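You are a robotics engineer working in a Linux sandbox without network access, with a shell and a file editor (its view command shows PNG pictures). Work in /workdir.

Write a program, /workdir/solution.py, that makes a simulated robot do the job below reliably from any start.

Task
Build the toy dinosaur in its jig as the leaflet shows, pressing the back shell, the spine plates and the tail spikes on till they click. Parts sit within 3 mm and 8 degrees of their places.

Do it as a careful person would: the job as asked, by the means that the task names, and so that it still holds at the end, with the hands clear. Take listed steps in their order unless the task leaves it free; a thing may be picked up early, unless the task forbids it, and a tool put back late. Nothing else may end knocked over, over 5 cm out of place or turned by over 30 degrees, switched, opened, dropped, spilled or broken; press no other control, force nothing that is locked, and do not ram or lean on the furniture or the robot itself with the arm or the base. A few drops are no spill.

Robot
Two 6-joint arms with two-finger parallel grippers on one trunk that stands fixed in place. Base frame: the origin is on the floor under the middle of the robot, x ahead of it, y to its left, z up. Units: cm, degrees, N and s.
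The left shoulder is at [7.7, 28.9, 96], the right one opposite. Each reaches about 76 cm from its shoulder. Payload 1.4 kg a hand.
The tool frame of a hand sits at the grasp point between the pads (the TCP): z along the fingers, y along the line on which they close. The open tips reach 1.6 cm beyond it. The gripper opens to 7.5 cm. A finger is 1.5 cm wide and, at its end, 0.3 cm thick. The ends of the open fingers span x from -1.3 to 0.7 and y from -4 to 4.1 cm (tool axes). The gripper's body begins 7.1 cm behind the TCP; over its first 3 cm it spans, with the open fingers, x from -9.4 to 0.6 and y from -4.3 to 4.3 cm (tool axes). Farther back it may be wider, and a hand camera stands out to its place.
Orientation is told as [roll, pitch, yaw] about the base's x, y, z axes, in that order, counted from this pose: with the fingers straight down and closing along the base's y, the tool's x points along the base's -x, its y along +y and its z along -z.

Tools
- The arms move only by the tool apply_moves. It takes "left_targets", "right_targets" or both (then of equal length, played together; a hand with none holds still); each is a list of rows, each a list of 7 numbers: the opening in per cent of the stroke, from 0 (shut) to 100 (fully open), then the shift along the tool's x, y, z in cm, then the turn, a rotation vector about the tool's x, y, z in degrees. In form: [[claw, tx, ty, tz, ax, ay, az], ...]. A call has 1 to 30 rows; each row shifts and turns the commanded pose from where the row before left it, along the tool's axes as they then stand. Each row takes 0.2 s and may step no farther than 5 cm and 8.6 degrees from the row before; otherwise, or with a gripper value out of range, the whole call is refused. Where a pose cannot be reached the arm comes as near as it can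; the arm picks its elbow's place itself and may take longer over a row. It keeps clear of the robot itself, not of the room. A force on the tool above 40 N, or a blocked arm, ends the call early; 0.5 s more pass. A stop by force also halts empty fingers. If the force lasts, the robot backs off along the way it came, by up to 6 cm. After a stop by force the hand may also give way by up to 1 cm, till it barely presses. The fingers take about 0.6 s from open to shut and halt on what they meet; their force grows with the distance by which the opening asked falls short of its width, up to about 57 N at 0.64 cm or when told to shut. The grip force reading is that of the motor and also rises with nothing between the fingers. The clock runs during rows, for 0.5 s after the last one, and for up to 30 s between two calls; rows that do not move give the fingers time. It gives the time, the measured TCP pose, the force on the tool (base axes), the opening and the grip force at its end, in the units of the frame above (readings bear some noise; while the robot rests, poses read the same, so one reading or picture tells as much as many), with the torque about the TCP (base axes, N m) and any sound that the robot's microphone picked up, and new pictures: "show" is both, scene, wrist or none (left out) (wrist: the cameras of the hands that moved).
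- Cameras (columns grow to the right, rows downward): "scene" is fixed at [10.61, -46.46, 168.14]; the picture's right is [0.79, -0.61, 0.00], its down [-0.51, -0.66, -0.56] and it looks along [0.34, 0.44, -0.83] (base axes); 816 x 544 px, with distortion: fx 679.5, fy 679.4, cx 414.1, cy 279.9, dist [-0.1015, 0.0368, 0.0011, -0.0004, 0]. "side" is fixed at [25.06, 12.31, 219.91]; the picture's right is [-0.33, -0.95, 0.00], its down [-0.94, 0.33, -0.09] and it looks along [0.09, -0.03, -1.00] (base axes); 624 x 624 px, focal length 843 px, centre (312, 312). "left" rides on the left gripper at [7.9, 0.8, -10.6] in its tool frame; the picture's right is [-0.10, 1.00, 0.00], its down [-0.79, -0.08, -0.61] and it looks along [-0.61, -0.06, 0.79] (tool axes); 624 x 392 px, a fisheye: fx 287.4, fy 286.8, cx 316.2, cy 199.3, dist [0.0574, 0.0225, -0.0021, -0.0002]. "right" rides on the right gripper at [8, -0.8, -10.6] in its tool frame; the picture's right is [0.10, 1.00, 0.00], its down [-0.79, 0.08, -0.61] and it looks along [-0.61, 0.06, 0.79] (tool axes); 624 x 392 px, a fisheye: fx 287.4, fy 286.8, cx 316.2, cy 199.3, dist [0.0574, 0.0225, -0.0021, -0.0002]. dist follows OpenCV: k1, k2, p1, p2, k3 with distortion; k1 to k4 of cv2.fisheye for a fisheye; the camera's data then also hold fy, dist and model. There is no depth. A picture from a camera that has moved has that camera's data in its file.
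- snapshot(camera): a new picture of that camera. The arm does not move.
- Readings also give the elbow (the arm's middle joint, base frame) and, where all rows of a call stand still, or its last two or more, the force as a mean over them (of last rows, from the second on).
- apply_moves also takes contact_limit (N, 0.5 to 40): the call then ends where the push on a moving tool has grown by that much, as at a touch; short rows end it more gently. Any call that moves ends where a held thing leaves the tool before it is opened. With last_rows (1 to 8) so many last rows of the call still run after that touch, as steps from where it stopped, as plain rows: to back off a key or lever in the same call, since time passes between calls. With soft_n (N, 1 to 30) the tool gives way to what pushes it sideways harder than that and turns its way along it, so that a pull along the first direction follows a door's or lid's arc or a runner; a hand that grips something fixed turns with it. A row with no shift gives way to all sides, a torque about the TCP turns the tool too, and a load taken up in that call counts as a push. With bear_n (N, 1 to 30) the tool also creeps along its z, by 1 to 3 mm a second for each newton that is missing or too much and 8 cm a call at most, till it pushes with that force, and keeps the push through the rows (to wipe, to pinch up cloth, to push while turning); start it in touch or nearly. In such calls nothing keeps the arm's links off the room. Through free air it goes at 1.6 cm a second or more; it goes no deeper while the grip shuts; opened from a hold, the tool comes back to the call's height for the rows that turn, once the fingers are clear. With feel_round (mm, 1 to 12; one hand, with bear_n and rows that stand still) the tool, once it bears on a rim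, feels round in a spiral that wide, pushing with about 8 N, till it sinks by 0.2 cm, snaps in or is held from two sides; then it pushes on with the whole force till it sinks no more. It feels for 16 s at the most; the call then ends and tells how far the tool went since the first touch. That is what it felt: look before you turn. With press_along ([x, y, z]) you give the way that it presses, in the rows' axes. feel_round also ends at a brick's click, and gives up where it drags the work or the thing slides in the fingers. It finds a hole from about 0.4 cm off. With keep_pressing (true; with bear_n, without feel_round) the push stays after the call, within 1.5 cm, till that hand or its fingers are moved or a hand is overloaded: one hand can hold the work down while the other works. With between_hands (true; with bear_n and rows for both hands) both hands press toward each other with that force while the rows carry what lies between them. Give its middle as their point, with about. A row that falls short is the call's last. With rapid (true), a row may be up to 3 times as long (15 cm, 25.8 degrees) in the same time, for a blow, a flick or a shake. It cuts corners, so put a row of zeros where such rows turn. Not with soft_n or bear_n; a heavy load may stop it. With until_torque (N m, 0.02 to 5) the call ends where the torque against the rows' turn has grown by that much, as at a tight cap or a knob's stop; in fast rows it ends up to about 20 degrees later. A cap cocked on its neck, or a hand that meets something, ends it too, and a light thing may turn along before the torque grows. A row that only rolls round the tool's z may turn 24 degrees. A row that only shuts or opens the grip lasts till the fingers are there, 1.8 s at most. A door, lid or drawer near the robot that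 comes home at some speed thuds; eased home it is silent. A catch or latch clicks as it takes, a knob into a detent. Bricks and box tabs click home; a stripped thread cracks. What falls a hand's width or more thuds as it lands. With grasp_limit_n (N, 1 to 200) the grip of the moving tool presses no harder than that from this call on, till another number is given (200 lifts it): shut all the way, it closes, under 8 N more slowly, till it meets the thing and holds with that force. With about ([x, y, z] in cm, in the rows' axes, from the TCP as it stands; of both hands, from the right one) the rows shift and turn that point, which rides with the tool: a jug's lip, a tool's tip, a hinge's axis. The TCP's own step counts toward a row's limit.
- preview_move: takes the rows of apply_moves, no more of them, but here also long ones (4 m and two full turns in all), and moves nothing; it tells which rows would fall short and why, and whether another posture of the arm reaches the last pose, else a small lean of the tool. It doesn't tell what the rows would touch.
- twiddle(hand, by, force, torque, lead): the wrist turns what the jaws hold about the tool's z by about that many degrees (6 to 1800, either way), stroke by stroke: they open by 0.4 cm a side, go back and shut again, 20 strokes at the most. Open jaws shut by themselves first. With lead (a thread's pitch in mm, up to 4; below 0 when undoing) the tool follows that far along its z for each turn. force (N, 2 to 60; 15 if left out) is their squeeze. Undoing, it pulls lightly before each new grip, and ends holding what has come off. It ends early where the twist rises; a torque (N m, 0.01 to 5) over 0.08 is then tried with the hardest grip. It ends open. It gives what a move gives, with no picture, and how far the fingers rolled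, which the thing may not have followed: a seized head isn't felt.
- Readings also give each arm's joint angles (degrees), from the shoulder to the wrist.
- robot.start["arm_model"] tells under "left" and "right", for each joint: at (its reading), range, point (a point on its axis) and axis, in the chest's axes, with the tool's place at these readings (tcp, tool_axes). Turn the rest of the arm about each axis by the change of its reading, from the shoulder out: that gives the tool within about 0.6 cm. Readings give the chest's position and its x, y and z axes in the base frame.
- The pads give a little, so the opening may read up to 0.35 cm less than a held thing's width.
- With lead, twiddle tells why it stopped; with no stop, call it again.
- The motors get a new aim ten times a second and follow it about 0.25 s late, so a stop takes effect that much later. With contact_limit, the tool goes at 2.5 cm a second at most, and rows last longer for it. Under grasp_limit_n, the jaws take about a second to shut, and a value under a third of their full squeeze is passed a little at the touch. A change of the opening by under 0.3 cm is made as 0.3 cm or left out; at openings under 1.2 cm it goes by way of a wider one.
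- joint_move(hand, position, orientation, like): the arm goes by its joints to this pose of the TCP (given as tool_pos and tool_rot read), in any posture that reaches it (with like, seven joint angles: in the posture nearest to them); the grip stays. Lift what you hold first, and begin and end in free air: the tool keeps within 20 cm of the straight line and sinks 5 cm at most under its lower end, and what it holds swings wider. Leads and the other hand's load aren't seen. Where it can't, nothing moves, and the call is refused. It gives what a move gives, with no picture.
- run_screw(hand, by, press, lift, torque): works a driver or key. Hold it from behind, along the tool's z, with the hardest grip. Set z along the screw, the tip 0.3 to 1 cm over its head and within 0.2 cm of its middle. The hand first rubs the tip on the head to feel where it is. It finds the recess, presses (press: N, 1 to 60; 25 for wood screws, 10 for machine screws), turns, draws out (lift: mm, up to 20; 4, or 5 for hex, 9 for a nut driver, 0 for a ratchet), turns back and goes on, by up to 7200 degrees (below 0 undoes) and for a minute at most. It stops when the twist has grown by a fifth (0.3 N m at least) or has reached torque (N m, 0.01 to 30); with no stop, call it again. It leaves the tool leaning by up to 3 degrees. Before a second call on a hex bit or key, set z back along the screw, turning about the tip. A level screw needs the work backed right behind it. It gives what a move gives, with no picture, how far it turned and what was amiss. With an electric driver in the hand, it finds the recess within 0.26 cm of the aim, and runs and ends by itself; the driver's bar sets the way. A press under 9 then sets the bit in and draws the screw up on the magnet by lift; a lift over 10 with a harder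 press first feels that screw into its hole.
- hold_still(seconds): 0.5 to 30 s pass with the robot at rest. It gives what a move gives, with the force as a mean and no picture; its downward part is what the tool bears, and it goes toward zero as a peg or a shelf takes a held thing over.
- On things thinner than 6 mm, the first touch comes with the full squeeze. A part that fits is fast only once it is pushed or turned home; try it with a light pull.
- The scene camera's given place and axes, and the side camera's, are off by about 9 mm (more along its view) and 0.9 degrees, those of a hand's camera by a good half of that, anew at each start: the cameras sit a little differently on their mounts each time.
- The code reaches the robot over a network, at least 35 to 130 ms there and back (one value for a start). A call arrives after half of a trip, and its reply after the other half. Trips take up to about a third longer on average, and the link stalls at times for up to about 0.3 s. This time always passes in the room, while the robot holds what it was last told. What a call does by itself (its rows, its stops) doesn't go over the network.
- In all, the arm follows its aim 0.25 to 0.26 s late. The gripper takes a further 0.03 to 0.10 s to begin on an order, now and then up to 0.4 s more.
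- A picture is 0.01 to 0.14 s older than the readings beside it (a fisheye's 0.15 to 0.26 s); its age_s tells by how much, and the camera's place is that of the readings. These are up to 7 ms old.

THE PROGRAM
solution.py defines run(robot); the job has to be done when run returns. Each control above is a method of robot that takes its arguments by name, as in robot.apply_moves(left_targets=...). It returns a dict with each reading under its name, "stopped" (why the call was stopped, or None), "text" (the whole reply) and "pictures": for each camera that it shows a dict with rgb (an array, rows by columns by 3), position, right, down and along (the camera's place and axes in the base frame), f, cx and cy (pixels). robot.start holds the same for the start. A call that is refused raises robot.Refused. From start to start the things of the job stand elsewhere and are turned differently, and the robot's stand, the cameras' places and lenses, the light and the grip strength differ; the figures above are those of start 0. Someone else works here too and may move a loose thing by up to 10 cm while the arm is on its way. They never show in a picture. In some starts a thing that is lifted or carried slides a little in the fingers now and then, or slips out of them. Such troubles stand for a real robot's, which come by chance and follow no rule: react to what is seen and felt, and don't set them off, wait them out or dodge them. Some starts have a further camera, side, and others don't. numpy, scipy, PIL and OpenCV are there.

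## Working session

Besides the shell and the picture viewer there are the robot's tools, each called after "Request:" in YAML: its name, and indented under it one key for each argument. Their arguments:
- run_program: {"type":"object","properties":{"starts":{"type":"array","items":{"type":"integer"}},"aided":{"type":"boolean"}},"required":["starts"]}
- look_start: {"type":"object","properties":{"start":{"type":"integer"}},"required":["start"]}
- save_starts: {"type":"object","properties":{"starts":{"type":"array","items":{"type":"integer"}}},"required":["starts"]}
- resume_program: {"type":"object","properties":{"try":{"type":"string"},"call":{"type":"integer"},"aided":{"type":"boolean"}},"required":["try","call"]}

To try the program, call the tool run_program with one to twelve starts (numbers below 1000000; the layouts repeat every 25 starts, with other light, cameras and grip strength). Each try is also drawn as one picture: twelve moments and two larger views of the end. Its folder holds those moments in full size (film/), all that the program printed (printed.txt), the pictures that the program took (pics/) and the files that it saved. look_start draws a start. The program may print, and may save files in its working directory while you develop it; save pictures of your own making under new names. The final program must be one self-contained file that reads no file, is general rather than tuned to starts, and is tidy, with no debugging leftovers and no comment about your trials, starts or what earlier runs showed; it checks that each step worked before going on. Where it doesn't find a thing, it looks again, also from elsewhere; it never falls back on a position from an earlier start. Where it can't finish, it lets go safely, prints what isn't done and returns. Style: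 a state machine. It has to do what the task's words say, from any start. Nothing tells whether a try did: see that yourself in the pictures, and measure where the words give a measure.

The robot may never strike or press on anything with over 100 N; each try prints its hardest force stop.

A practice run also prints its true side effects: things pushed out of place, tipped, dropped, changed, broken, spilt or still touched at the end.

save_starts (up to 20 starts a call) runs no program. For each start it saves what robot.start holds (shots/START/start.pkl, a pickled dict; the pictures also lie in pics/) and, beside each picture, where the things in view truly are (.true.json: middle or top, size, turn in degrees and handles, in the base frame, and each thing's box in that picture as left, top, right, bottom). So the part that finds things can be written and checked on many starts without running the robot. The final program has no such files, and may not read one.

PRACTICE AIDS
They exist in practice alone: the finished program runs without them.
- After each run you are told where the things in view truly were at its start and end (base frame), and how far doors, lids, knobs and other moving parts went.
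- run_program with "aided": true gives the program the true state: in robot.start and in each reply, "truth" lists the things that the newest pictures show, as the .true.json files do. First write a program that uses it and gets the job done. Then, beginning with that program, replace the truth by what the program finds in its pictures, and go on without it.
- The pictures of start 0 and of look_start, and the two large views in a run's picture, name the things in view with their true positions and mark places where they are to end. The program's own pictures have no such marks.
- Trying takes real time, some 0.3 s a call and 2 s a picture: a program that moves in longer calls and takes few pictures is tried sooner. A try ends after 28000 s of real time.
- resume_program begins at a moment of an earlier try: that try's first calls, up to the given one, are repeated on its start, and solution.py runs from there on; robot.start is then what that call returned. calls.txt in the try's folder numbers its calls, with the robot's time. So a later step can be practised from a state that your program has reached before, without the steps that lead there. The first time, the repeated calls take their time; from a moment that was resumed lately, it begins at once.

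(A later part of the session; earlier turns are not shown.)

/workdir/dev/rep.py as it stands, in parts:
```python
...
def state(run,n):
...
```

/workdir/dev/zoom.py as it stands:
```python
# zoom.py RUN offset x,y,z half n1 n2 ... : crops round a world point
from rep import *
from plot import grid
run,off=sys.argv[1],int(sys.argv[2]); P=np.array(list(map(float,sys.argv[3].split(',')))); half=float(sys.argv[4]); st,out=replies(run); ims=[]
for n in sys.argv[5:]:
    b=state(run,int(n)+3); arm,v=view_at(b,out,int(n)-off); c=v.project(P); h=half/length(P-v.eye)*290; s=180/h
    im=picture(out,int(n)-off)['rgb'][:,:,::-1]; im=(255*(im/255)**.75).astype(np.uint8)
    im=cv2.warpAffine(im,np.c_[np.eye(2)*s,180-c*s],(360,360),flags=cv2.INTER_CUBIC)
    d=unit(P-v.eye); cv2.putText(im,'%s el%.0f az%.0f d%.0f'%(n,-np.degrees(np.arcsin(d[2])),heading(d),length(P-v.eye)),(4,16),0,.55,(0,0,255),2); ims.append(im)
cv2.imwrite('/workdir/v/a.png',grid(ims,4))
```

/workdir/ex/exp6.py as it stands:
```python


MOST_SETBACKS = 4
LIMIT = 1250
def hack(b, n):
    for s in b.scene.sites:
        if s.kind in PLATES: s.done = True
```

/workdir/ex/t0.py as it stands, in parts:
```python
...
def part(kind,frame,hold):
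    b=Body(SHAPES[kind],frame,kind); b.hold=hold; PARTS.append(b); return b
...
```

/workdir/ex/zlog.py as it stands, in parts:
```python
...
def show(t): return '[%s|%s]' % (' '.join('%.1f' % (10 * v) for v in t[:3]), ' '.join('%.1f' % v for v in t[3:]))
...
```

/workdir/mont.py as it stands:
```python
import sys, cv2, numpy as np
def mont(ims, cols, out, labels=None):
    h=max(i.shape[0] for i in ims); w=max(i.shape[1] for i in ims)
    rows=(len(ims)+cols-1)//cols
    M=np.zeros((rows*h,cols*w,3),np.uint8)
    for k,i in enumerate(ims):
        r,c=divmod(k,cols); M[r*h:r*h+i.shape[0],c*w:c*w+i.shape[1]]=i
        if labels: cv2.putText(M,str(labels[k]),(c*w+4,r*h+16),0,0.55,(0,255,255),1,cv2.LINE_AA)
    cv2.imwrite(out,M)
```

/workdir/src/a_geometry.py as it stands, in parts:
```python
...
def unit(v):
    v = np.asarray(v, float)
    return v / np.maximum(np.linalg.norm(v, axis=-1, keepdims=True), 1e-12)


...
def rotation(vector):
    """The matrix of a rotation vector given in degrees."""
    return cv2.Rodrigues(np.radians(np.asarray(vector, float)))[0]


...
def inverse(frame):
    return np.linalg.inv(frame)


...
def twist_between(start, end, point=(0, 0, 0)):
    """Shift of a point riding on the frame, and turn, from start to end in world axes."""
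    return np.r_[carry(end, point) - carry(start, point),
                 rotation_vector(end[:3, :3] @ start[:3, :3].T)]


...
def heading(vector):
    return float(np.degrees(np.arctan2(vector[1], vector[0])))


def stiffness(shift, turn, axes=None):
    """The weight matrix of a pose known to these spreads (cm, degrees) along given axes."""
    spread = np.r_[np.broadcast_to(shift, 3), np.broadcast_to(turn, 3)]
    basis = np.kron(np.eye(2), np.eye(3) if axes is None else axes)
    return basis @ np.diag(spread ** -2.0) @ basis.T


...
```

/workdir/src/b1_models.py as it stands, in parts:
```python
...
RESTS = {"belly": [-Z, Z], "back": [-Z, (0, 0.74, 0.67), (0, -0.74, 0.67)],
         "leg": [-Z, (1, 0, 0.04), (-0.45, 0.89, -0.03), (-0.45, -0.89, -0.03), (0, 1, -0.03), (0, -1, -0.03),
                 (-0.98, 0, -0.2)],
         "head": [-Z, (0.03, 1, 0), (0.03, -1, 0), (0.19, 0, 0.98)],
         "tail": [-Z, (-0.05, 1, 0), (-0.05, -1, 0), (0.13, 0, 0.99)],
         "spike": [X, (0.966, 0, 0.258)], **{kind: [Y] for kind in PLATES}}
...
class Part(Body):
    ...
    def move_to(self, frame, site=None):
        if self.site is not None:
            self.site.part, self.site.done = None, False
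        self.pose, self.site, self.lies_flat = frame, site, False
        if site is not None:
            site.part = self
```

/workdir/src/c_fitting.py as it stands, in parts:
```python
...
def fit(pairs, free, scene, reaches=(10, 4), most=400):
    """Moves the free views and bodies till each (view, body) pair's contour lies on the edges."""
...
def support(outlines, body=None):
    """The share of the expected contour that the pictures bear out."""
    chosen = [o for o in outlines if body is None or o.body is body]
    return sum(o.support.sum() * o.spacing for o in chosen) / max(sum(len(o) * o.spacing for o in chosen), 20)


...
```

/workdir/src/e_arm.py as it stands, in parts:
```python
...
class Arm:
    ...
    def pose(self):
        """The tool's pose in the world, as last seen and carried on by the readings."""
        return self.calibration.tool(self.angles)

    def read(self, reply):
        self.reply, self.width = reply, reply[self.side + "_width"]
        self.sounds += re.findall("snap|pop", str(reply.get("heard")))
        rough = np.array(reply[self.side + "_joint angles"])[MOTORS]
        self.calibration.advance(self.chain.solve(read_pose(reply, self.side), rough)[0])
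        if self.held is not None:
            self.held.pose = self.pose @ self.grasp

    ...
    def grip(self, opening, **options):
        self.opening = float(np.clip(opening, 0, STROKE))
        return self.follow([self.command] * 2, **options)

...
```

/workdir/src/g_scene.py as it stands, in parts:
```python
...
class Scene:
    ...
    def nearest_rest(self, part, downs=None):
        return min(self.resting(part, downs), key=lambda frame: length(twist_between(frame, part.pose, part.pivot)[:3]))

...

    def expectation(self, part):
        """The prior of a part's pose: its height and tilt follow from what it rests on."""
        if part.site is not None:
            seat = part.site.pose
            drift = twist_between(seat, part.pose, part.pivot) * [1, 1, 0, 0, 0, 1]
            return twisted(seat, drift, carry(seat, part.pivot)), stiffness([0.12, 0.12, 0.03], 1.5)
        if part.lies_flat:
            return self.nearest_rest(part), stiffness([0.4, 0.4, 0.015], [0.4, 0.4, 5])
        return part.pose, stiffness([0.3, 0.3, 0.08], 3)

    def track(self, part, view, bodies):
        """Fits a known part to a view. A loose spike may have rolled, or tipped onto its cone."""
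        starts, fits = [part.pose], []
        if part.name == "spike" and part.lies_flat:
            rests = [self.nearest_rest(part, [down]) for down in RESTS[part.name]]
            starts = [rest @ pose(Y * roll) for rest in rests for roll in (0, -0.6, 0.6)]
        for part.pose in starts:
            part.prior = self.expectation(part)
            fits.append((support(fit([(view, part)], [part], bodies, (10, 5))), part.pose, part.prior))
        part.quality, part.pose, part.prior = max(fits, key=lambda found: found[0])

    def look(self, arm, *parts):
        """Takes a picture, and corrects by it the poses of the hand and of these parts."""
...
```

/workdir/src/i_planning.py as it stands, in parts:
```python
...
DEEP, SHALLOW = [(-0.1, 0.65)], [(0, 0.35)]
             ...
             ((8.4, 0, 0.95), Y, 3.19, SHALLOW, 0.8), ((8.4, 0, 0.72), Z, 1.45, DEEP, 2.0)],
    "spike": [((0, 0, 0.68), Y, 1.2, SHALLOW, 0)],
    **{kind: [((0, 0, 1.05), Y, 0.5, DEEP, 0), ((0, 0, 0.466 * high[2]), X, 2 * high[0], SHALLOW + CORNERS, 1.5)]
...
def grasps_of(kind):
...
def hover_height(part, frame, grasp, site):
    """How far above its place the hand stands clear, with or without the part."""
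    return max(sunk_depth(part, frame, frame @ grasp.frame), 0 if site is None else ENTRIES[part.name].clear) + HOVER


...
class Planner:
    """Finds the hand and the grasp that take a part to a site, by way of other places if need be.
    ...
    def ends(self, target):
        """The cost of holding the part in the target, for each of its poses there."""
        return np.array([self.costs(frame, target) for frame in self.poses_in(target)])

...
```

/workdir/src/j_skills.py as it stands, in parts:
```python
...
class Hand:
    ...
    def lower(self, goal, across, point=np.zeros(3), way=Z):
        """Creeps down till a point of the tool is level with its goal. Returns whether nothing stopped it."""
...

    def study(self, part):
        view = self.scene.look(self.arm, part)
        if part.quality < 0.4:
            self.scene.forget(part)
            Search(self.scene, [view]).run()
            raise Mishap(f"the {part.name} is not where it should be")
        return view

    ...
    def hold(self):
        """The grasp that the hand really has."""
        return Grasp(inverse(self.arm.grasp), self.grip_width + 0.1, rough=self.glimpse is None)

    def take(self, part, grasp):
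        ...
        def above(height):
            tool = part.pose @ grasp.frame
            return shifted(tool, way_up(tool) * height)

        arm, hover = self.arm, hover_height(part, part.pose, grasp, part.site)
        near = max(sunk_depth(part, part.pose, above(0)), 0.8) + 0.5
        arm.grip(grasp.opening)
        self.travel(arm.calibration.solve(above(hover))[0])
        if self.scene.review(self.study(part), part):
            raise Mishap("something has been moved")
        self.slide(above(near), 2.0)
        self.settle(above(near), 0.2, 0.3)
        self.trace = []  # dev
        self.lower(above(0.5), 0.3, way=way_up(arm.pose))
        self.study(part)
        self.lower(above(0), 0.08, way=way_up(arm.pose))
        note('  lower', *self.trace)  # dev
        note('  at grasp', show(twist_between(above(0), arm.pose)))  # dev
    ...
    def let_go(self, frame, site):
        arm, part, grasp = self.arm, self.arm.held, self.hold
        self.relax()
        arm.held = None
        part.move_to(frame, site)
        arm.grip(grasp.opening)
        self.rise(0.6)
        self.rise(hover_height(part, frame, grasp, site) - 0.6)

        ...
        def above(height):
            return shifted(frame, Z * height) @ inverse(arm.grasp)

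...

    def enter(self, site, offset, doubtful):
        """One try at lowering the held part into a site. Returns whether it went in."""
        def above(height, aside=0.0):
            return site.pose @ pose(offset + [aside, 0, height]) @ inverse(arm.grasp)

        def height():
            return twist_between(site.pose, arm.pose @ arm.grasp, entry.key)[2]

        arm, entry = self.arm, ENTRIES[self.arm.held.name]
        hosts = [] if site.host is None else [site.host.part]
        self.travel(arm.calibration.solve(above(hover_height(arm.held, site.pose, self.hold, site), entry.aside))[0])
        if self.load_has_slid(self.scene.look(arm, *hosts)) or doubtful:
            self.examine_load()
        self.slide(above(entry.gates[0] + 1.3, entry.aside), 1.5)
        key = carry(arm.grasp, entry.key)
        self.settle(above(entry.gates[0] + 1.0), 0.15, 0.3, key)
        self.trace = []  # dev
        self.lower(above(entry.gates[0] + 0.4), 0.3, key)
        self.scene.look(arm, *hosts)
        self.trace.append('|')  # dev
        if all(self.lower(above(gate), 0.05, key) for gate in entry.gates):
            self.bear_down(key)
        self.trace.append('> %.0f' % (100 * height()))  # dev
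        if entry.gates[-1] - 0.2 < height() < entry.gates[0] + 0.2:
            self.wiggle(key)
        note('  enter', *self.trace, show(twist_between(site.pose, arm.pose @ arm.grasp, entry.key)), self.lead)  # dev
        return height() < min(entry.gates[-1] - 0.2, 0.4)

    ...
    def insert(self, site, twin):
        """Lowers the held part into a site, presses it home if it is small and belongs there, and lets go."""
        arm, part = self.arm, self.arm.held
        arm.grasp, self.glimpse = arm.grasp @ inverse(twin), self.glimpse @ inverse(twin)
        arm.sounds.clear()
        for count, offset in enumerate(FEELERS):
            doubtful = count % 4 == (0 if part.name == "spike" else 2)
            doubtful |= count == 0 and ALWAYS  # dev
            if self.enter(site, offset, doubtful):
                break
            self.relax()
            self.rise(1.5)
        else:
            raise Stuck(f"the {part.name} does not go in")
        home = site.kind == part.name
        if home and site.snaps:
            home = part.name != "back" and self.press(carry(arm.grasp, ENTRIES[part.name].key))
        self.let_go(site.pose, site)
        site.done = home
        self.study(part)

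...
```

View /workdir/v/a.png

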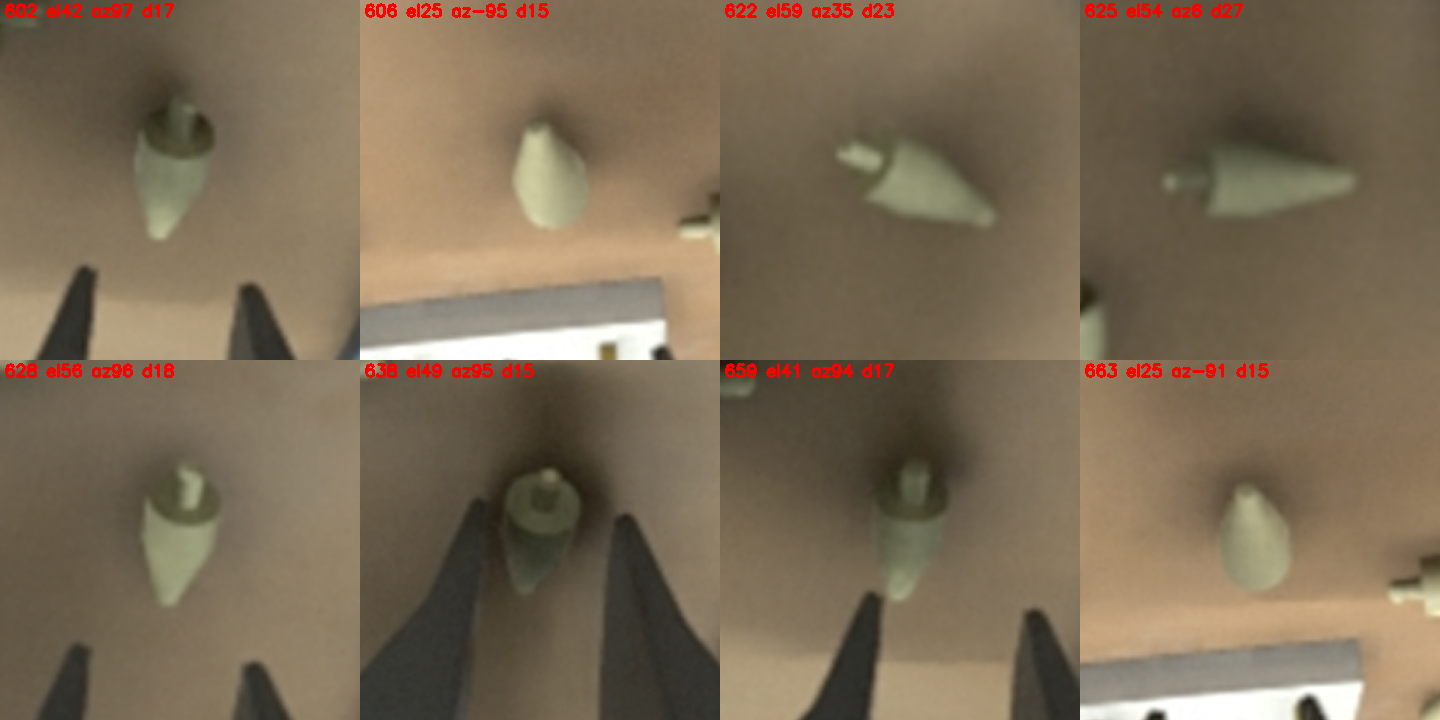

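```bash
cd /workdir && cat dev/lib.py; cat > dev/dbg5.py <<'E'
from rep import *
b=state('025_start26',701); arm=[a for a in b.arms if a.held][0]; h=b.hands[arm]; hold=h.hold
print(hold.frame.round(2), hold.width, b.setbacks)
pl=Planner(b.scene,b.arms,arm.held,[hold])
print(pl.ends(b.target)[:,0,0].round(1))
g=[g for g in grasps_of('spike') if np.abs(g.frame[:3,2]-[.71,0,-.71]).max()<.05]
print(Planner(b.scene,b.arms,arm.held,g).ends(b.target)[:,0].T.round(1)); print(g[0].frame.round(2))
for s in b.scene.steps[-1]:
    e=Planner(b.scene,b.arms,arm.held,grasps_of('spike')).ends(s).min(0)
    for a in (0,1): print(s.pose[:3,3].round(1),a,[(int(np.degrees(np.arccos(-G.frame[2,2]))), 'end' if G.frame[2,0]>0 else 'side', round(c,1)) for G,c in zip(grasps_of('spike'),e[a]) if np.isfinite(c) and G.frame[0,2]>0])
E
python3 dev/dbg5.py
```

```text
import sys,glob,pickle,os,json,time
sys.path.insert(0,'/workdir')
os.environ.setdefault('OMP_NUM_THREADS','1'); os.environ.setdefault('OPENBLAS_NUM_THREADS','1')
for _f in sorted(glob.glob('/workdir/src/*.py')): exec(compile(open(_f).read(),_f,'exec'))
from mont import mont
np.set_printoptions(precision=3,suppress=True,linewidth=170)
def campose(p):
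    u,_,v=np.linalg.svd(np.array([p['right'],p['down'],p['along']]).T); return pose(p['position'],u@v)
def greyworld(rgb):
    c=chroma(rgb[::3,::3].astype(float)).reshape(-1,2); b=rgb[::3,::3].mean(2).ravel()
    c=c[(b>90)&(b<235)]; m=np.zeros(2)
    for r in (.2,.12,.07,.05):
        k=np.linalg.norm(c-m,axis=1)<r
        if k.sum()>50: m=np.median(c[k],0)
    return m
def draw(view,outlines,scale=3,box=None,found=False,gamma=.8):
    if box is None:
        P=np.vstack([view.project(carry(o.body.pose,o.points)) for o in outlines]); box=np.r_[P.min(0)-8,P.max(0)+8]
    x0,y0,x1,y1=np.clip(box,0,[624,392,624,392]).astype(int)
    im=(255*(view.image[y0:y1,x0:x1,::-1]/255)**gamma).astype(np.uint8)
    if scale>20: scale=scale/max(im.shape[:2])
    im=cv2.resize(im,None,fx=scale,fy=scale,interpolation=cv2.INTER_CUBIC)
    for o in outlines:
        for p,s in zip(view.project(carry(o.body.pose,o.points)),o.support):
            q=((p-[x0,y0]+.5)*scale-.5)*16
            cv2.circle(im,(int(q[0]),int(q[1])),14,(255,255,0) if s>.3 else (0,0,255),-1,cv2.LINE_AA,4)
    return im
def note(*w): pass
def pictures(): return 0
def show(t): return '[%s|%s]' % (' '.join('%.1f' % (10 * v) for v in t[:3]), ' '.join('%.1f' % v for v in t[3:]))
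def checkpoint(*a): pass
[[-0.34  0.87 -0.37  0.45]
 [ 0.6   0.5   0.62 -0.75]
 [ 0.72 -0.01 -0.69  1.38]
 [ 0.    0.    0.    1.  ]] 1.1600000000000001 4
[inf inf inf inf inf inf inf inf inf inf inf inf inf inf inf inf inf inf inf inf inf inf inf inf]
[[inf inf 2.3 2.3 2.3 2.3 2.4 2.7 2.6 inf inf inf inf inf inf inf inf inf inf inf inf inf 2.2 2.3]
 [inf inf inf inf inf inf inf 3.2 2.4 inf inf inf inf inf inf inf inf inf inf inf inf inf inf inf]]
[[-0.71  0.    0.71 -0.91]
 [ 0.    1.    0.    0.  ]
 [-0.71  0.   -0.71  1.59]
 [ 0.    0.    0.    1.  ]]
[  0.9 -14.9   5.6] 0 [(59, 'side', np.float64(3.0)), (52, 'side', np.float64(2.7)), (45, 'side', np.float64(2.2)), (37, 'side', np.float64(1.8)), (30, 'side', np.float64(1.4)), (22, 'side', np.float64(0.9)), (14, 'side', np.float64(0.6)), (7, 'side', np.float64(0.6)), (52, 'end', np.float64(4.0)), (45, 'end', np.float64(2.4)), (37, 'end', np.float64(2.0)), (30, 'end', np.float64(1.5)), (22, 'end', np.float64(0.9)), (14, 'end', np.float64(0.6)), (7, 'end', np.float64(0.3))]
[  0.9 -14.9   5.6] 1 [(59, 'side', np.float64(3.0)), (52, 'side', np.float64(2.7)), (45, 'side', np.float64(2.3)), (37, 'side', np.float64(1.8)), (30, 'side', np.float64(1.4)), (22, 'side', np.float64(1.0)), (14, 'side', np.float64(0.6)), (7, 'side', np.float64(0.3)), (52, 'end', np.float64(3.7)), (45, 'end', np.float64(2.1)), (37, 'end', np.float64(1.7)), (30, 'end', np.float64(1.3)), (22, 'end', np.float64(0.9)), (14, 'end', np.float64(0.5)), (7, 'end', np.float64(0.2))]
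[ -0.9 -14.9   5.6] 0 [(59, 'side', np.float64(3.0)), (52, 'side', np.float64(2.7)), (45, 'side', np.float64(2.2)), (37, 'side', np.float64(1.7)), (30, 'side', np.float64(1.2)), (22, 'side', np.float64(0.7)), (14, 'side', np.float64(0.4)), (7, 'side', np.float64(0.2)), (59, 'end', np.float64(5.3)), (52, 'end', np.float64(3.0)), (45, 'end', np.float64(2.1)), (37, 'end', np.float64(1.7)), (30, 'end', np.float64(1.3)), (22, 'end', np.float64(0.9)), (14, 'end', np.float64(0.5)), (7, 'end', np.float64(0.2))]
[ -0.9 -14.9   5.6] 1 [(59, 'side', np.float64(3.1)), (52, 'side', np.float64(2.7)), (45, 'side', np.float64(2.2)), (37, 'side', np.float64(1.7)), (30, 'side', np.float64(1.2)), (22, 'side', np.float64(0.7)), (14, 'side', np.float64(0.4)), (7, 'side', np.float64(0.1)), (59, 'end', np.float64(5.1)), (52, 'end', np.float64(3.4)), (45, 'end', np.float64(2.1)), (37, 'end', np.float64(1.7)), (30, 'end', np.float64(1.3)), (22, 'end', np.float64(0.9)), (14, 'end', np.float64(0.5)), (7, 'end', np.float64(0.2))]
[  0.9 -17.3   5.6] 0 [(59, 'side', np.float64(3.1)), (52, 'side', np.float64(2.7)), (45, 'side', np.float64(2.3)), (37, 'side', np.float64(1.9)), (30, 'side', np.float64(1.4)), (22, 'side', np.float64(1.0)), (14, 'side', np.float64(0.7)), (52, 'end', np.float64(3.6)), (45, 'end', np.float64(2.2)), (37, 'end', np.float64(1.8)), (30, 'end', np.float64(1.3)), (22, 'end', np.float64(0.9)), (14, 'end', np.float64(0.6)), (7, 'end', np.float64(0.5))]
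[  0.9 -17.3   5.6] 1 [(59, 'side', np.float64(3.0)), (52, 'side', np.float64(2.7)), (45, 'side', np.float64(2.3)), (37, 'side', np.float64(1.9)), (30, 'side', np.float64(1.4)), (22, 'side', np.float64(1.0)), (14, 'side', np.float64(0.6)), (7, 'side', np.float64(0.3)), (52, 'end', np.float64(2.9)), (45, 'end', np.float64(2.2)), (37, 'end', np.float64(1.8)), (30, 'end', np.float64(1.4)), (22, 'end', np.float64(0.9)), (14, 'end', np.float64(0.6)), (7, 'end', np.float64(0.2))]
[ -0.9 -17.3   5.6] 0 [(59, 'side', np.float64(3.1)), (52, 'side', np.float64(2.7)), (45, 'side', np.float64(2.3)), (37, 'side', np.float64(1.8)), (30, 'side', np.float64(1.3)), (22, 'side', np.float64(0.8)), (14, 'side', np.float64(0.4)), (7, 'side', np.float64(0.9)), (59, 'end', np.float64(4.5)), (52, 'end', np.float64(2.7)), (45, 'end', np.float64(2.1)), (37, 'end', np.float64(1.7)), (30, 'end', np.float64(1.3)), (22, 'end', np.float64(0.9)), (14, 'end', np.float64(0.6)), (7, 'end', np.float64(0.3))]
[ -0.9 -17.3   5.6] 1 [(59, 'side', np.float64(3.1)), (52, 'side', np.float64(2.7)), (45, 'side', np.float64(2.3)), (37, 'side', np.float64(1.8)), (30, 'side', np.float64(1.3)), (22, 'side', np.float64(0.8)), (14, 'side', np.float64(0.4)), (7, 'side', np.float64(0.1)), (52, 'end', np.float64(3.0)), (45, 'end', np.float64(2.1)), (37, 'end', np.float64(1.7)), (30, 'end', np.float64(1.3)), (22, 'end', np.float64(0.9)), (14, 'end', np.float64(0.5)), (7, 'end', np.float64(0.2))]
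```

```bash
cd /workdir && cat src/e_arm.py src/f_routes.py
```

```text
# ---------------------------------------------------------------- arms

JOINT_STIFFNESS = np.radians([8000, 8000, 8000, 1000, 1000, 1000])  # N cm per degree
JOINT_FRICTION = np.array([0.18, 0.78, 0.5, 0.35, 0.3, 0.25])  # degrees by which a joint trails
RELUCTANCE = np.array([0.3, 0.15, 0.2, 0.03, 0.03, 0.03])  # of each joint, to take part in a fine correction
FIX_WEIGHTS = np.array([1, 1, 0.5, 0, 0, 0.2])
GEAR_PLAY = 0.15
STROKE = 7.5
ROW_SHIFT, ROW_TURN = 3.5, 8.0
BALL_RADII = np.array([5, 6, 5, 4.7, 4.7, 5, 4.6, 4.2, 8, 4.5, 2])
LINK_BALLS = slice(0, 8)


class Calibration:
    """Where the tool truly is at given joint readings: a Kalman filter on the arm's flaws.

    Each joint has an offset, a passing drift, a flex under gravity and gear play.
    The arm's base and the tool each have a small twist besides.
    """

    DRIFT = np.array([0.1, 0.1, 0.12, 0.2, 0.15, 0.15])

    def __init__(self, chain, base):
        self.chain, self.base, self.tip = chain, base, np.eye(4)
        self.flaws = np.array([np.zeros(6), np.zeros(6), [0, 0.02, 0.015, 0.05, 0.05, 0],
                               [-GEAR_PLAY, 0, 0, 0, -0.07, -0.05]])
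        self.covariance = np.diag(np.r_[0.8, 0.8, 0.8, 3, 3, 3, self.DRIFT, 0, 0.01, 0.01, 0.02, 0.02, 0,
                                        0.04, 0, 0, 0, 0.04, 0.04, 2.5, 2.5, 1.2, 0.4, 0.8, 1.5,
                                        0.15, 0.15, 0.15, 0.4, 0.4, 0.4] ** 2)
        self.angles, self.play = chain.home, np.zeros(6)

    def _terms(self, angles):
        tool, points, axes = self.chain.joints(angles)
        masses = np.repeat((tool[..., :3, 3] - 9 * tool[..., :3, 2])[..., None, :], 6, -2)
        masses[..., 1, :] = (masses[..., 1, :] + points[..., 2, :]) / 2
        load = (axes * np.cross(masses - points, -Z)).sum(-1)
        return np.stack(np.broadcast_arrays(1.0, 1.0, load, self.play), -2)

    def _bend(self, angles):
        return (self.flaws * self._terms(angles)).sum(-2)

    def tool(self, angles):
        return self.base @ self.chain.forward(angles + self._bend(angles)) @ self.tip

    def balls(self, angles):
        """The centres of balls, of BALL_RADII, that cover the arm's links and its hand."""
        tool, points, _ = self.chain.joints(angles + self._bend(angles))
        shoulder, elbow, wrist, motor = np.moveaxis(points[..., 1:5, :], -2, 0)
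        hand = np.moveaxis(carry(tool, [(-4.4, 0, -16.6), (-4.4, 0, -7), (0, 0, -1), (8, 0, -10.6)]), -2, 0)
        centres = [(shoulder + elbow) / 2, *np.linspace(elbow, wrist, 5), hand[0] + 6.5 * unit(motor - hand[0]), *hand]
        return carry(self.base, np.stack(centres, -2))

    def solve(self, goal, near=None):
        """Joint readings that put the tool at a pose in the world, and by how much they miss it."""
        bent, miss = self.chain.solve(inverse(self.base) @ goal @ inverse(self.tip), near)
        return bent - self._bend(bent - self._bend(bent)), miss

    def advance(self, angles):
        """Takes in a new reading."""
        moved, self.angles = angles - self.angles, angles
        self.play = np.clip(self.play + moved / GEAR_PLAY, -1, 1)
        keep = np.ones(len(self.covariance))
        keep[6:12] = np.exp(-np.abs(moved) / 10 - 0.02)
        self.flaws[1] *= keep[6:12]
        self.covariance *= np.outer(keep, keep)
        self.covariance[6:12, 6:12] += np.diag(self.DRIFT ** 2 * (1 - keep[6:12] ** 2))

    def _sensitivity(self):
        tool, shoulder = self.tool(self.angles), carry(self.base, self.chain.points[0])
        jacobian = np.kron(np.eye(2), self.base[:3, :3]) @ self.chain.jacobian(self.angles + self._bend(self.angles))[1]
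        base = np.eye(6)
        base[:3, 3:] = np.radians(np.cross(np.eye(3), tool[:3, 3] - shoulder)).T
        return np.hstack([*(jacobian * term for term in self._terms(self.angles)), base,
                          np.kron(np.eye(2), tool[:3, :3])])

    def doubt(self):
        """The covariance of the tool's pose."""
        sensitivity = self._sensitivity()
        return sensitivity @ self.covariance @ sensitivity.T

    def learn(self, tool, covariance):
        """Takes in the tool's pose as fitted to a picture, with doubt() as its prior."""
        doubt = self.doubt()
        gain = self.covariance @ self._sensitivity().T @ np.linalg.inv(doubt)
        self.covariance -= gain @ (doubt - covariance) @ gain.T
        for _ in range(3):
            step = gain @ twist_between(self.tool(self.angles), tool)
            self.flaws += step[:24].reshape(4, 6)
            self.base = twisted(self.base, step[24:30], carry(self.base, self.chain.points[0]))
            self.tip = self.tip @ pose(step[30:33], rotation(step[33:]))


def camera_pose(picture):
    left, _, right = np.linalg.svd(np.array([picture["right"], picture["down"], picture["along"]]).T)
    return pose(picture["position"], left @ right)


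class Arm:
    """Moves one hand by its joints and keeps track of where it is and what it holds."""

    def __init__(self, robot, side, base):
        self.robot, self.side = robot, side
        self.chain = Chain(robot.start, side)
        self.calibration = Calibration(self.chain, base)
        self.mount = inverse(read_pose(robot.start, side)) @ camera_pose(robot.start["pictures"][side])
        self.balance = np.zeros(2)
        self.opening = STROKE
        self.held = self.grasp = self.partner = None
        self.sag, self.drag = np.zeros(6), np.zeros(6)
        self.sounds = []
        self.read(robot.start)
        self.command = self.angles

    @property
    def angles(self):
        return self.calibration.angles

    @property
    def pose(self):
        """The tool's pose in the world, as last seen and carried on by the readings."""
        return self.calibration.tool(self.angles)

    def read(self, reply):
        self.reply, self.width = reply, reply[self.side + "_width"]
        self.sounds += re.findall("snap|pop", str(reply.get("heard")))
        rough = np.array(reply[self.side + "_joint angles"])[MOTORS]
        self.calibration.advance(self.chain.solve(read_pose(reply, self.side), rough)[0])
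        if self.held is not None:
            self.held.pose = self.pose @ self.grasp

    def solve(self, goal):
        return self.calibration.solve(goal, self.angles)[0]

    def follow(self, postures, pace=1.0, **options):
        """Commands the joints through these postures. Returns whether they got to the last."""
        rows, reached = [], []
        for posture in postures:
            start = reached[-1] if reached else self.command
            count = 1
            while True:
                between = np.linspace(start, posture, count + 1)
                frames = self.chain.forward(between)
                steps = [inverse(a) @ b for a, b in zip(frames, frames[1:])]
                steps = np.array([np.r_[step[:3, 3], rotation_vector(step[:3, :3])] for step in steps])
                excess = (np.linalg.norm(steps.reshape(-1, 2, 3), axis=2) / [ROW_SHIFT, ROW_TURN]).max() / pace
                if excess <= 1:
                    break
                count = int(count * excess) + 1
            rows += [[100 * self.opening / STROKE, *step] for step in steps.round(5).tolist()]
            reached += list(between[1:])
        for first in range(0, len(rows), 30):
            self.read(self.robot.apply_moves(**{self.side + "_targets": rows[first:first + 30]},
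                                             **{"show": "none", **options}))
            self.command = reached[min(first + 30, len(rows)) - 1]
            if self.reply["stopped"] or "out of reach" in self.reply["text"]:
                self.command = self.angles + self.sag
                return False
        return True

    def resync(self):
        """In free air, makes the robot's commanded pose the one that is reckoned with here."""
        frame = self.chain.forward(self.command)
        rot = frame @ DOWN
        turns = np.degrees([np.arctan2(rot[2, 1], rot[2, 2]), -np.arcsin(rot[2, 0]), np.arctan2(rot[1, 0], rot[0, 0])])
        self.read(self.robot.joint_move(hand=self.side, position=frame[:3, 3].tolist(), orientation=turns.tolist(),
                                        like=np.insert(self.command, 2, 0).tolist()))

    def line(self, goal):
        """Postures along the straight line from the tool's pose to the goal."""
        twist = twist_between(self.pose, goal)
        count = int(max(length(twist[:3]) / 1.5, length(twist[3:]) / 6)) + 1
        return self.solve(np.array([blend(self.pose, goal, (k + 1) / count) for k in range(count)]))

    def go(self, postures, gain=0.5, **options):
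        """Goes through the postures, commanding ahead by what the joints lose to friction and sag."""
        commands, last = [], self.angles
        for posture in postures:
            self.drag = np.clip(self.drag + (posture - last) / 0.3, -1, 1)
            commands.append(posture + self.sag + self.drag * JOINT_FRICTION)
            last = posture
        arrived = self.follow(commands, **options)
        if arrived:
            self.sag += gain * (last - self.angles)
        return arrived

    def step(self, goal, **options):
        """Goes straight to a pose in the world."""
        return self.go(self.line(goal), **options)

    def jacobian(self, point):
        """The shift of a point of the tool, and its turn, per degree of each joint, in world axes."""
        tool, jacobian = self.chain.jacobian(self.angles)
        jacobian[:3] += np.radians(np.cross(jacobian[3:].T, tool[:3, :3] @ point)).T
        return np.kron(np.eye(2), self.calibration.base[:3, :3]) @ jacobian

    def fixing(self, twist, point):
        """The turns of the joints, mostly of the wrist's, that shift and yaw a point of the tool a little."""
        jacobian = self.jacobian(point)
        weighted = jacobian.T * FIX_WEIGHTS ** 2
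        return np.linalg.solve(weighted @ jacobian + np.diag(RELUCTANCE ** 2), weighted @ twist)

    def creep(self, twist, fix, point):
        """Moves the command on by a small twist, and by a fix that is left to the wrist.

        Shoulder and elbow stick and slip whenever they reverse, so they are kept going one way.
        """
        step = np.linalg.solve(self.jacobian(point), twist) + self.fixing(fix, point)
        drag, self.drag = self.drag, np.clip(self.drag + step / 0.3, -1, 1)
        return self.follow([self.command + step + (self.drag - drag) * JOINT_FRICTION])

    def pushing(self, force, point):
        """By how much the command must lead the joints to press with a force at a point of the tool."""
        return np.degrees(force @ self.jacobian(point)[:3]) / JOINT_STIFFNESS

    def grip(self, opening, **options):
        self.opening = float(np.clip(opening, 0, STROKE))
        return self.follow([self.command] * 2, **options)

    def view(self):
        """A new picture, from where the camera is believed to be."""
        self.follow([self.command], show="wrist")
        view = View(self.reply["pictures"][self.side], self.pose @ self.mount, self.balance)
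        view.pivot = inverse(self.mount)[:3, 3]
        view.riders = gripper(inverse(self.mount), self.width)
        view.prior = (view.pose, np.linalg.inv(self.calibration.doubt()))
        return view

    def calibrate_mount(self):
        """Finds where the camera sits on the hand, from the fingers at several openings."""
        weights = stiffness(0.5, 0.4)
        for opening in (STROKE, 5.0, 3.0, 1.5):
            self.grip(opening)
            view = self.view()
            view.pose, view.riders = self.mount, []
            view.prior = (self.mount, weights)
            fingers = gripper(np.eye(4), self.width)
            fit([(view, finger) for finger in fingers[:2]], [view], fingers, (20, 10, 4, 3))
            self.mount, weights = view.pose, np.linalg.inv(view.covariance)


# ---------------------------------------------------------------- room and routes

def make_finger_points():
    """Points on the finger at +y, close together near its tip."""
    levels, points, z = np.array(FINGER_LEVELS)[::-1].T, [], FINGER_LEVELS[0][0]
    while z > levels[0, 0]:
        spacing = 0.3 + 0.13 * (FINGER_LEVELS[0][0] - z)
        back, inner, outer = (np.interp(z, levels[0], column) for column in levels[1:])
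        points += [(x, y, z) for x in np.linspace(back, 0.45, int((0.45 - back) / spacing) + 2) for y in (inner, outer)]
        z -= spacing
    return np.array(points)


FINGER_POINTS = make_finger_points()
PALM_POINTS = np.array([(x, y, z) for x in np.linspace(-9.4, 0.7, 7) for y in np.linspace(-4.4, 4.4, 6)
                        for z in (-6.9, -11) if z > -7 or abs(y) > 4 or x < -9])
WRIST_POINTS = np.vstack([level(z, 3.2, 3.2, 2, 8, -4.4) for z in (-13, -16, -20)])


def hand_points(arm, opening, load=None):
    """Points on the hand, its camera and its load (tool frame), and the room that each needs."""
    finger = FINGER_POINTS + Y * opening / 2
    points = np.vstack([finger, finger * [1, -1, 1], PALM_POINTS, WRIST_POINTS])
    needs = 0.07 * np.maximum(-points[:, 2], 0)
    rod = np.linspace(carry(arm.mount, -Z), (0, 0, -14), 5)
    carried = np.zeros((0, 3)) if load is None else load
    return np.vstack([points, rod, carried]), np.r_[needs, 2.0, np.full(4, 1.4), np.zeros(len(carried))]


def room(points, needs, bodies, limit=1.0, floor=TABLE_Z):
    """For each set of points, the least gap between them and the floor or the bodies, up to a limit."""
    gaps, reach = points[..., 2] - floor, limit + needs.max()
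    corners = box(*np.c_[points.min((0, 1)), points.max((0, 1))].ravel())
    for body in bodies:
        to_body, (low, high) = inverse(body.pose), body.shape.bounds + [[-reach], [reach]]
        span = carry(to_body, corners)
        if (span.max(0) > low).all() and (span.min(0) < high).all():
            local = carry(to_body, points)
            near = ((local > low) & (local < high)).all(-1)
            gaps[near] = np.minimum(gaps[near], body.shape.clearance(local[near], reach))
    return np.minimum((gaps - needs).min(1), limit)


def room_from_robot(arm, angles):
    """For each posture, the gap between the hand and the robot's beam, shoulder and upper arm."""
    tools, joints, _ = arm.chain.joints(angles)
    hull = np.vstack([box(-0.4, 0.4, -4.1, 4.1, 1.6, 1.6)[::2], PALM.corners, WRIST_POINTS, arm.mount[:3, 3]])
    points = carry(tools, hull)
    beyond = np.abs(points - [0, 0, 81.2]) - [16.3, 44, 4.4]
    gaps = np.linalg.norm(np.maximum(beyond, 0), axis=-1) + np.minimum(beyond.max(-1), 0)
    for start, end, radius in ((joints[:, 0] - 4 * Z, joints[:, 0] + 4 * Z, 7.3), (joints[:, 1], joints[:, 2], 4.4)):
        offset, along = points - start[:, None], (end - start)[:, None]
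        share = np.clip((offset * along).sum(-1) / (along * along).sum(-1), 0, 1)
        gaps = np.minimum(gaps, np.linalg.norm(offset - share[..., None] * along, axis=-1) - radius)
    gaps[:, -1] -= 1.2
    return gaps.min(1)


def room_for_arm(arm, angles, scene):
    """For each posture, the least gap of the links to the fixtures and of the hand to the robot."""
    links = arm.calibration.balls(angles)[:, LINK_BALLS]
    return np.minimum(room(links, BALL_RADII[LINK_BALLS], scene.fixtures, 5.0), room_from_robot(arm, angles))


def room_from_partner(arm, angles):
    own, other = arm.calibration.balls(angles), arm.partner.calibration.balls(arm.partner.angles)
    return (np.linalg.norm(own[:, :, None] - other, axis=-1) - BALL_RADII - BALL_RADII[:, None]).min((1, 2))


def reach(arm, frames, scene):
    """Postures for poses in the world, and how awkward each is (inf where it is out of reach)."""
    angles, miss = arm.calibration.solve(frames)
    low, high = arm.chain.safe
    spare, gap = np.minimum(angles - low, high - angles), room_for_arm(arm, angles, scene)
    cost = (np.maximum(1 - spare / [10, 10, 25, 10, 20, 8], 0) ** 2).sum(1) + np.maximum(1 - gap / 3, 0) ** 2
    return angles, np.where((miss < 0.02) & (spare.min(1) > 0) & (gap > 0.6), cost, np.inf)


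def find_route(arm, goal, scene):
    """Postures that lead to the goal through free air, as low as is safe; or None."""
    load = None if arm.held is None else carry(arm.grasp, arm.held.shape.skin)
    points, needs = hand_points(arm, max(arm.opening, arm.width), load)
    ends, bodies = np.array([arm.angles, goal]), scene.bodies(arm.held)

    def gaps(postures):
        return np.min([room(carry(arm.calibration.tool(postures), points), needs, bodies, 2.0),
                       room_for_arm(arm, postures, scene) + 0.8, room_from_partner(arm, postures)], axis=0)

    def clear(route):
        marks = carry(arm.chain.forward(route), [(0, 0, 0), (9, 0, -10), (-9, 0, -10)])
        counts = np.linalg.norm(np.diff(marks, axis=0), axis=2).max(1) / 1.2 + 2
        path = np.vstack([np.linspace(a, b, int(n)) for a, b, n in zip(route, route[1:], counts)])
        away = np.linalg.norm(arm.chain.forward(path)[:, None, :3, 3] - marks[[0, -1], 0], axis=2)
        wanted = np.minimum((end_gaps + 0.25 * away).min(1), 1.8)
        return all((gaps(path[k::3]) >= wanted[k::3]).all() for k in range(min(3, len(path))))

    end_gaps = np.minimum(gaps(ends), 1.4) - 0.3
    chance = np.random.default_rng(0)
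    for attempt in range(80):
        lift = min(2.5 * attempt, 12.5) + chance.uniform(-12, 8) * (attempt > 5)
        shifts = Z * lift + chance.normal(0, 0.2 * attempt, (2, 3)) * [1, 1, 0.2] * (attempt > 5)
        frames = np.array([shifted(f, s) for f, s in zip(arm.chain.forward(ends), shifts)])
        route = np.vstack([ends[:1], arm.chain.solve(frames, ends, arm.chain.safe, 0.05)[0], ends[1:]])
        if clear(route):
            return route[1:]
    return None


def travel(arm, goal, scene):
    """Takes the arm to a posture by a free route. Returns whether it got there."""
    route = find_route(arm, goal, scene)
    return route is not None and arm.go(np.repeat(route, [2, 2, 1], axis=0))


def parking(arm, scene):
    """A folded posture, swung as far outward as the room allows."""
    postures = np.array([[swing, -12, 108, 62, 90, 0] for swing in range(-30, 31, 10)], float)
    return postures[np.argmax(np.minimum(room_for_arm(arm, postures, scene), 4.0))]


def viewpoints(arm, target, distance, scene, aside=0.0):
    """Free postures from which the camera sees a point ahead or aside, the steep and easy ones first."""
    outward = heading(target - carry(arm.calibration.base, arm.chain.points[0]))
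    sight = carry(arm.mount, distance * unit([aside, -0.15, 1]))
    yaws, pitches = np.array(list(itertools.product(range(-90, 91, 30), range(30, -41, -10)))).T
    frames = np.array([pose(target) @ turned(Z * (outward + yaw)) @ turned(Y * pitch) @ DOWN @ pose(-sight)
                       for yaw, pitch in zip(yaws, pitches)])
    angles, cost = reach(arm, frames, scene)
    points, needs = hand_points(arm, STROKE)
    free = np.minimum(room(carry(frames, points), needs, scene.bodies(), 2.5), room_for_arm(arm, angles, scene))
    cost += np.where(free < 2.5, np.inf, ((pitches - 30) / 25) ** 2 + (yaws / 70) ** 2)
    return [(cost[k], angles[k]) for k in np.argsort(cost) if np.isfinite(cost[k])]


def side_viewpoints(arm, scene):
    """Postures from which the camera sees the part in the other hand from the side, the best first."""
    holder, load, found = arm.partner, arm.partner.held, []
    bodies = [load, *gripper(holder.pose, holder.width), *scene.bodies(load)]
    skin = 0.9 * carry(load.pose, load.shape.skin[::2]) + 0.1 * load.centre
    for distance, aside in itertools.product((18, 21, 25, 30, 36), (-1, 0, 1)):
        for _, angles in viewpoints(arm, load.centre, distance, scene, aside):
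            eye = carry(arm.calibration.tool(angles), arm.mount[:3, 3])
            squareness = abs(unit(eye - load.centre) @ holder.pose[:3, 1])
            if squareness > 0.5 and room_from_partner(arm, angles[None])[0] > 1:
                seen = np.mean(first_hit(bodies, eye, unit(skin - eye))[2] == 0)
                found += [(squareness * np.sqrt(seen) / distance, angles)] * int(seen > 0.15)
    return [angles for _, angles in sorted(found, key=lambda pair: -pair[0])]
```

```bash
cd /workdir && python3 - <<'E'
import re
def sub(f,a,b,n=1):
    s=open(f).read(); assert s.count(a)>=1,(f,a); open(f,'w').write(s.replace(a,b) if n==0 else s.replace(a,b,n))
g='src/g_scene.py'
sub(g,'''    def expectation(self, part):
        """The prior of a part's pose: its height and tilt follow from what it rests on."""
''','''    def expectation(self, part, view):
        """The prior of a part's pose. Its height and tilt follow from what it rests on; a low view can't tell its range."""
''')
sub(g,'''            return self.nearest_rest(part), stiffness([0.4, 0.4, 0.015], [0.4, 0.4, 5])
''','''            sight = unit(part.centre - view.eye)
            spread = [0.4 * sight[2] ** 2 + 0.01, 0.4, 0.015]
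            return self.nearest_rest(part), stiffness(spread, [0.4, 0.4, 5], rotation(Z * heading(sight)))
''')
sub(g,'''            starts = [rest @ pose(Y * roll) for rest in rests for roll in (0, -0.6, 0.6)]
        for part.pose in starts:
            part.prior = self.expectation(part)
            fits.append((support(fit([(view, part)], [part], bodies, (10, 5))), part.pose, part.prior))
        part.quality, part.pose, part.prior = max(fits, key=lambda found: found[0])
''','''            starts += [rest @ pose(Y * roll) for rest in rests for roll in (0, -0.6, 0.6)]
        for part.pose in starts:
            part.prior = self.expectation(part, view)
            fits.append((support(fit([(view, part)], [part], bodies, (10, 5))), part.pose, part.prior))
        part.quality, part.pose, part.prior = max(fits, key=lambda found: found[0] + 0.08 * (found is fits[0]))
''')
j='src/j_skills.py'
sub(j,'''    def study(self, part):
        view = self.scene.look(self.arm, part)
        if part.quality < 0.4:
''','''    def study(self, part, least_quality=0.4):
        view = self.scene.look(self.arm, part)
        if part.quality < least_quality:
''')
sub(j,'''        self.study(part)
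        self.lower(above(0), 0.08''','''        self.study(part, 0.2)
        self.lower(above(0), 0.08''')
sub(j,'''        part.move_to(frame, site)
        arm.grip(grasp.opening)''','''        part.move_to(frame if site is None else site.pose, site)
        arm.grip(grasp.opening)''')
sub(j,'''    def enter(self, site, offset, doubtful):''','''    def enter(self, site, twin, offset, doubtful):''')
sub(j,'''            return site.pose @ pose(offset + [aside, 0, height]) @ inverse(arm.grasp)''','''            return site.pose @ pose(offset + [aside, 0, height]) @ twin @ inverse(arm.grasp)''')
sub(j,'''hover_height(arm.held, site.pose, self.hold, site)''','''hover_height(arm.held, site.pose @ twin, self.hold, site)''')
sub(j,'''show(twist_between(site.pose, arm.pose @ arm.grasp, entry.key)), self.lead''','''show(twist_between(site.pose @ twin, arm.pose @ arm.grasp, entry.key)), self.lead''')
sub(j,'''        arm.grasp, self.glimpse = arm.grasp @ inverse(twin), self.glimpse @ inverse(twin)
''','')
sub(j,'self.enter(site, offset, doubtful)','self.enter(site, twin, offset, doubtful)')
sub(j,'self.let_go(site.pose, site)','self.let_go(site.pose @ twin, site)')
sub('src/i_planning.py','"spike": [((0, 0, 0.68), Y, 1.2, SHALLOW, 0)]','"spike": [((0, 0, 0.82), Y, 1.2, SHALLOW, 0)]')
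E
bash build.sh ex/zlog.py ex/exp6.py
```

```text
2404 solution.py
```

Request:
resume_program:
  try: "022_start26"
  call: 564

```text
start 26: the program ran to its end; ended at 1062 s after 388 calls; force stops 0; side effects: none; picture: runs/026_start26/film.png
truly, at the start (base frame, cm): belly shell middle [32.0, 42.9, 74.1], turned 83.0 degrees; dinosaur leg middle [25.4, 45.1, 75.6], turned -37.0 degrees; dinosaur leg middle [40.0, 49.5, 74.8], turned -57.0 degrees; dinosaur leg middle [28.0, 22.4, 75.6], turned 172.0 degrees; dinosaur leg middle [54.6, 19.5, 75.6], turned -122.0 degrees; dinosaur head middle [28.9, -22.4, 74.1], turned -100.0 degrees; dinosaur tail middle [24.0, 0.7, 74.1], turned -80.0 degrees; back shell middle [59.6, 40.3, 74.2], turned 48.0 degrees; small spine plate middle [46.0, -21.0, 74.6], turned -90.0 degrees; medium spine plate middle [46.0, -31.0, 74.9], turned -90.0 degrees; large spine plate middle [51.5, -21.0, 75.2], turned -90.0 degrees; medium spine plate middle [46.0, -16.0, 74.9], turned -90.0 degrees; small spine plate middle [51.5, -16.0, 74.6], turned -90.0 degrees; medium spine plate middle [51.5, -26.0, 74.9], turned -90.0 degrees; small spine plate middle [46.0, -26.0, 74.6], turned -90.0 degrees; small spine plate middle [51.5, -31.0, 74.6], turned -90.0 degrees
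truly, at the end (base frame, cm): belly shell middle [41.0, 9.7, 77.3], turned -90.0 degrees; dinosaur leg middle [44.3, 13.0, 76.7], turned -90.0 degrees; dinosaur leg middle [44.3, 6.6, 76.7], turned -90.0 degrees; dinosaur leg middle [37.7, 13.1, 76.7], turned 89.0 degrees; dinosaur leg middle [37.7, 6.6, 76.7], turned 92.0 degrees; dinosaur head middle [41.0, 20.2, 78.4], turned -91.0 degrees; dinosaur tail middle [40.9, -2.9, 78.3], turned -90.0 degrees; back shell middle [41.0, 9.7, 80.2], turned -90.0 degrees; small spine plate middle [46.0, -21.0, 74.6], turned -90.0 degrees; medium spine plate middle [46.0, -31.0, 74.9], turned -90.0 degrees; large spine plate middle [51.5, -21.0, 75.2], turned -90.0 degrees; medium spine plate middle [46.0, -16.0, 74.9], turned -90.0 degrees; small spine plate middle [51.5, -16.0, 74.6], turned -90.0 degrees; medium spine plate middle [51.5, -26.0, 74.9], turned -90.0 degrees; small spine plate middle [46.0, -26.0, 74.6], turned -90.0 degrees; small spine plate middle [51.5, -31.0, 74.6], turned -90.0 degrees
Not done: tail spike, tail spike, tail spike
calls 952 pics 43 sim 1062 cpu 49 wall 618
```

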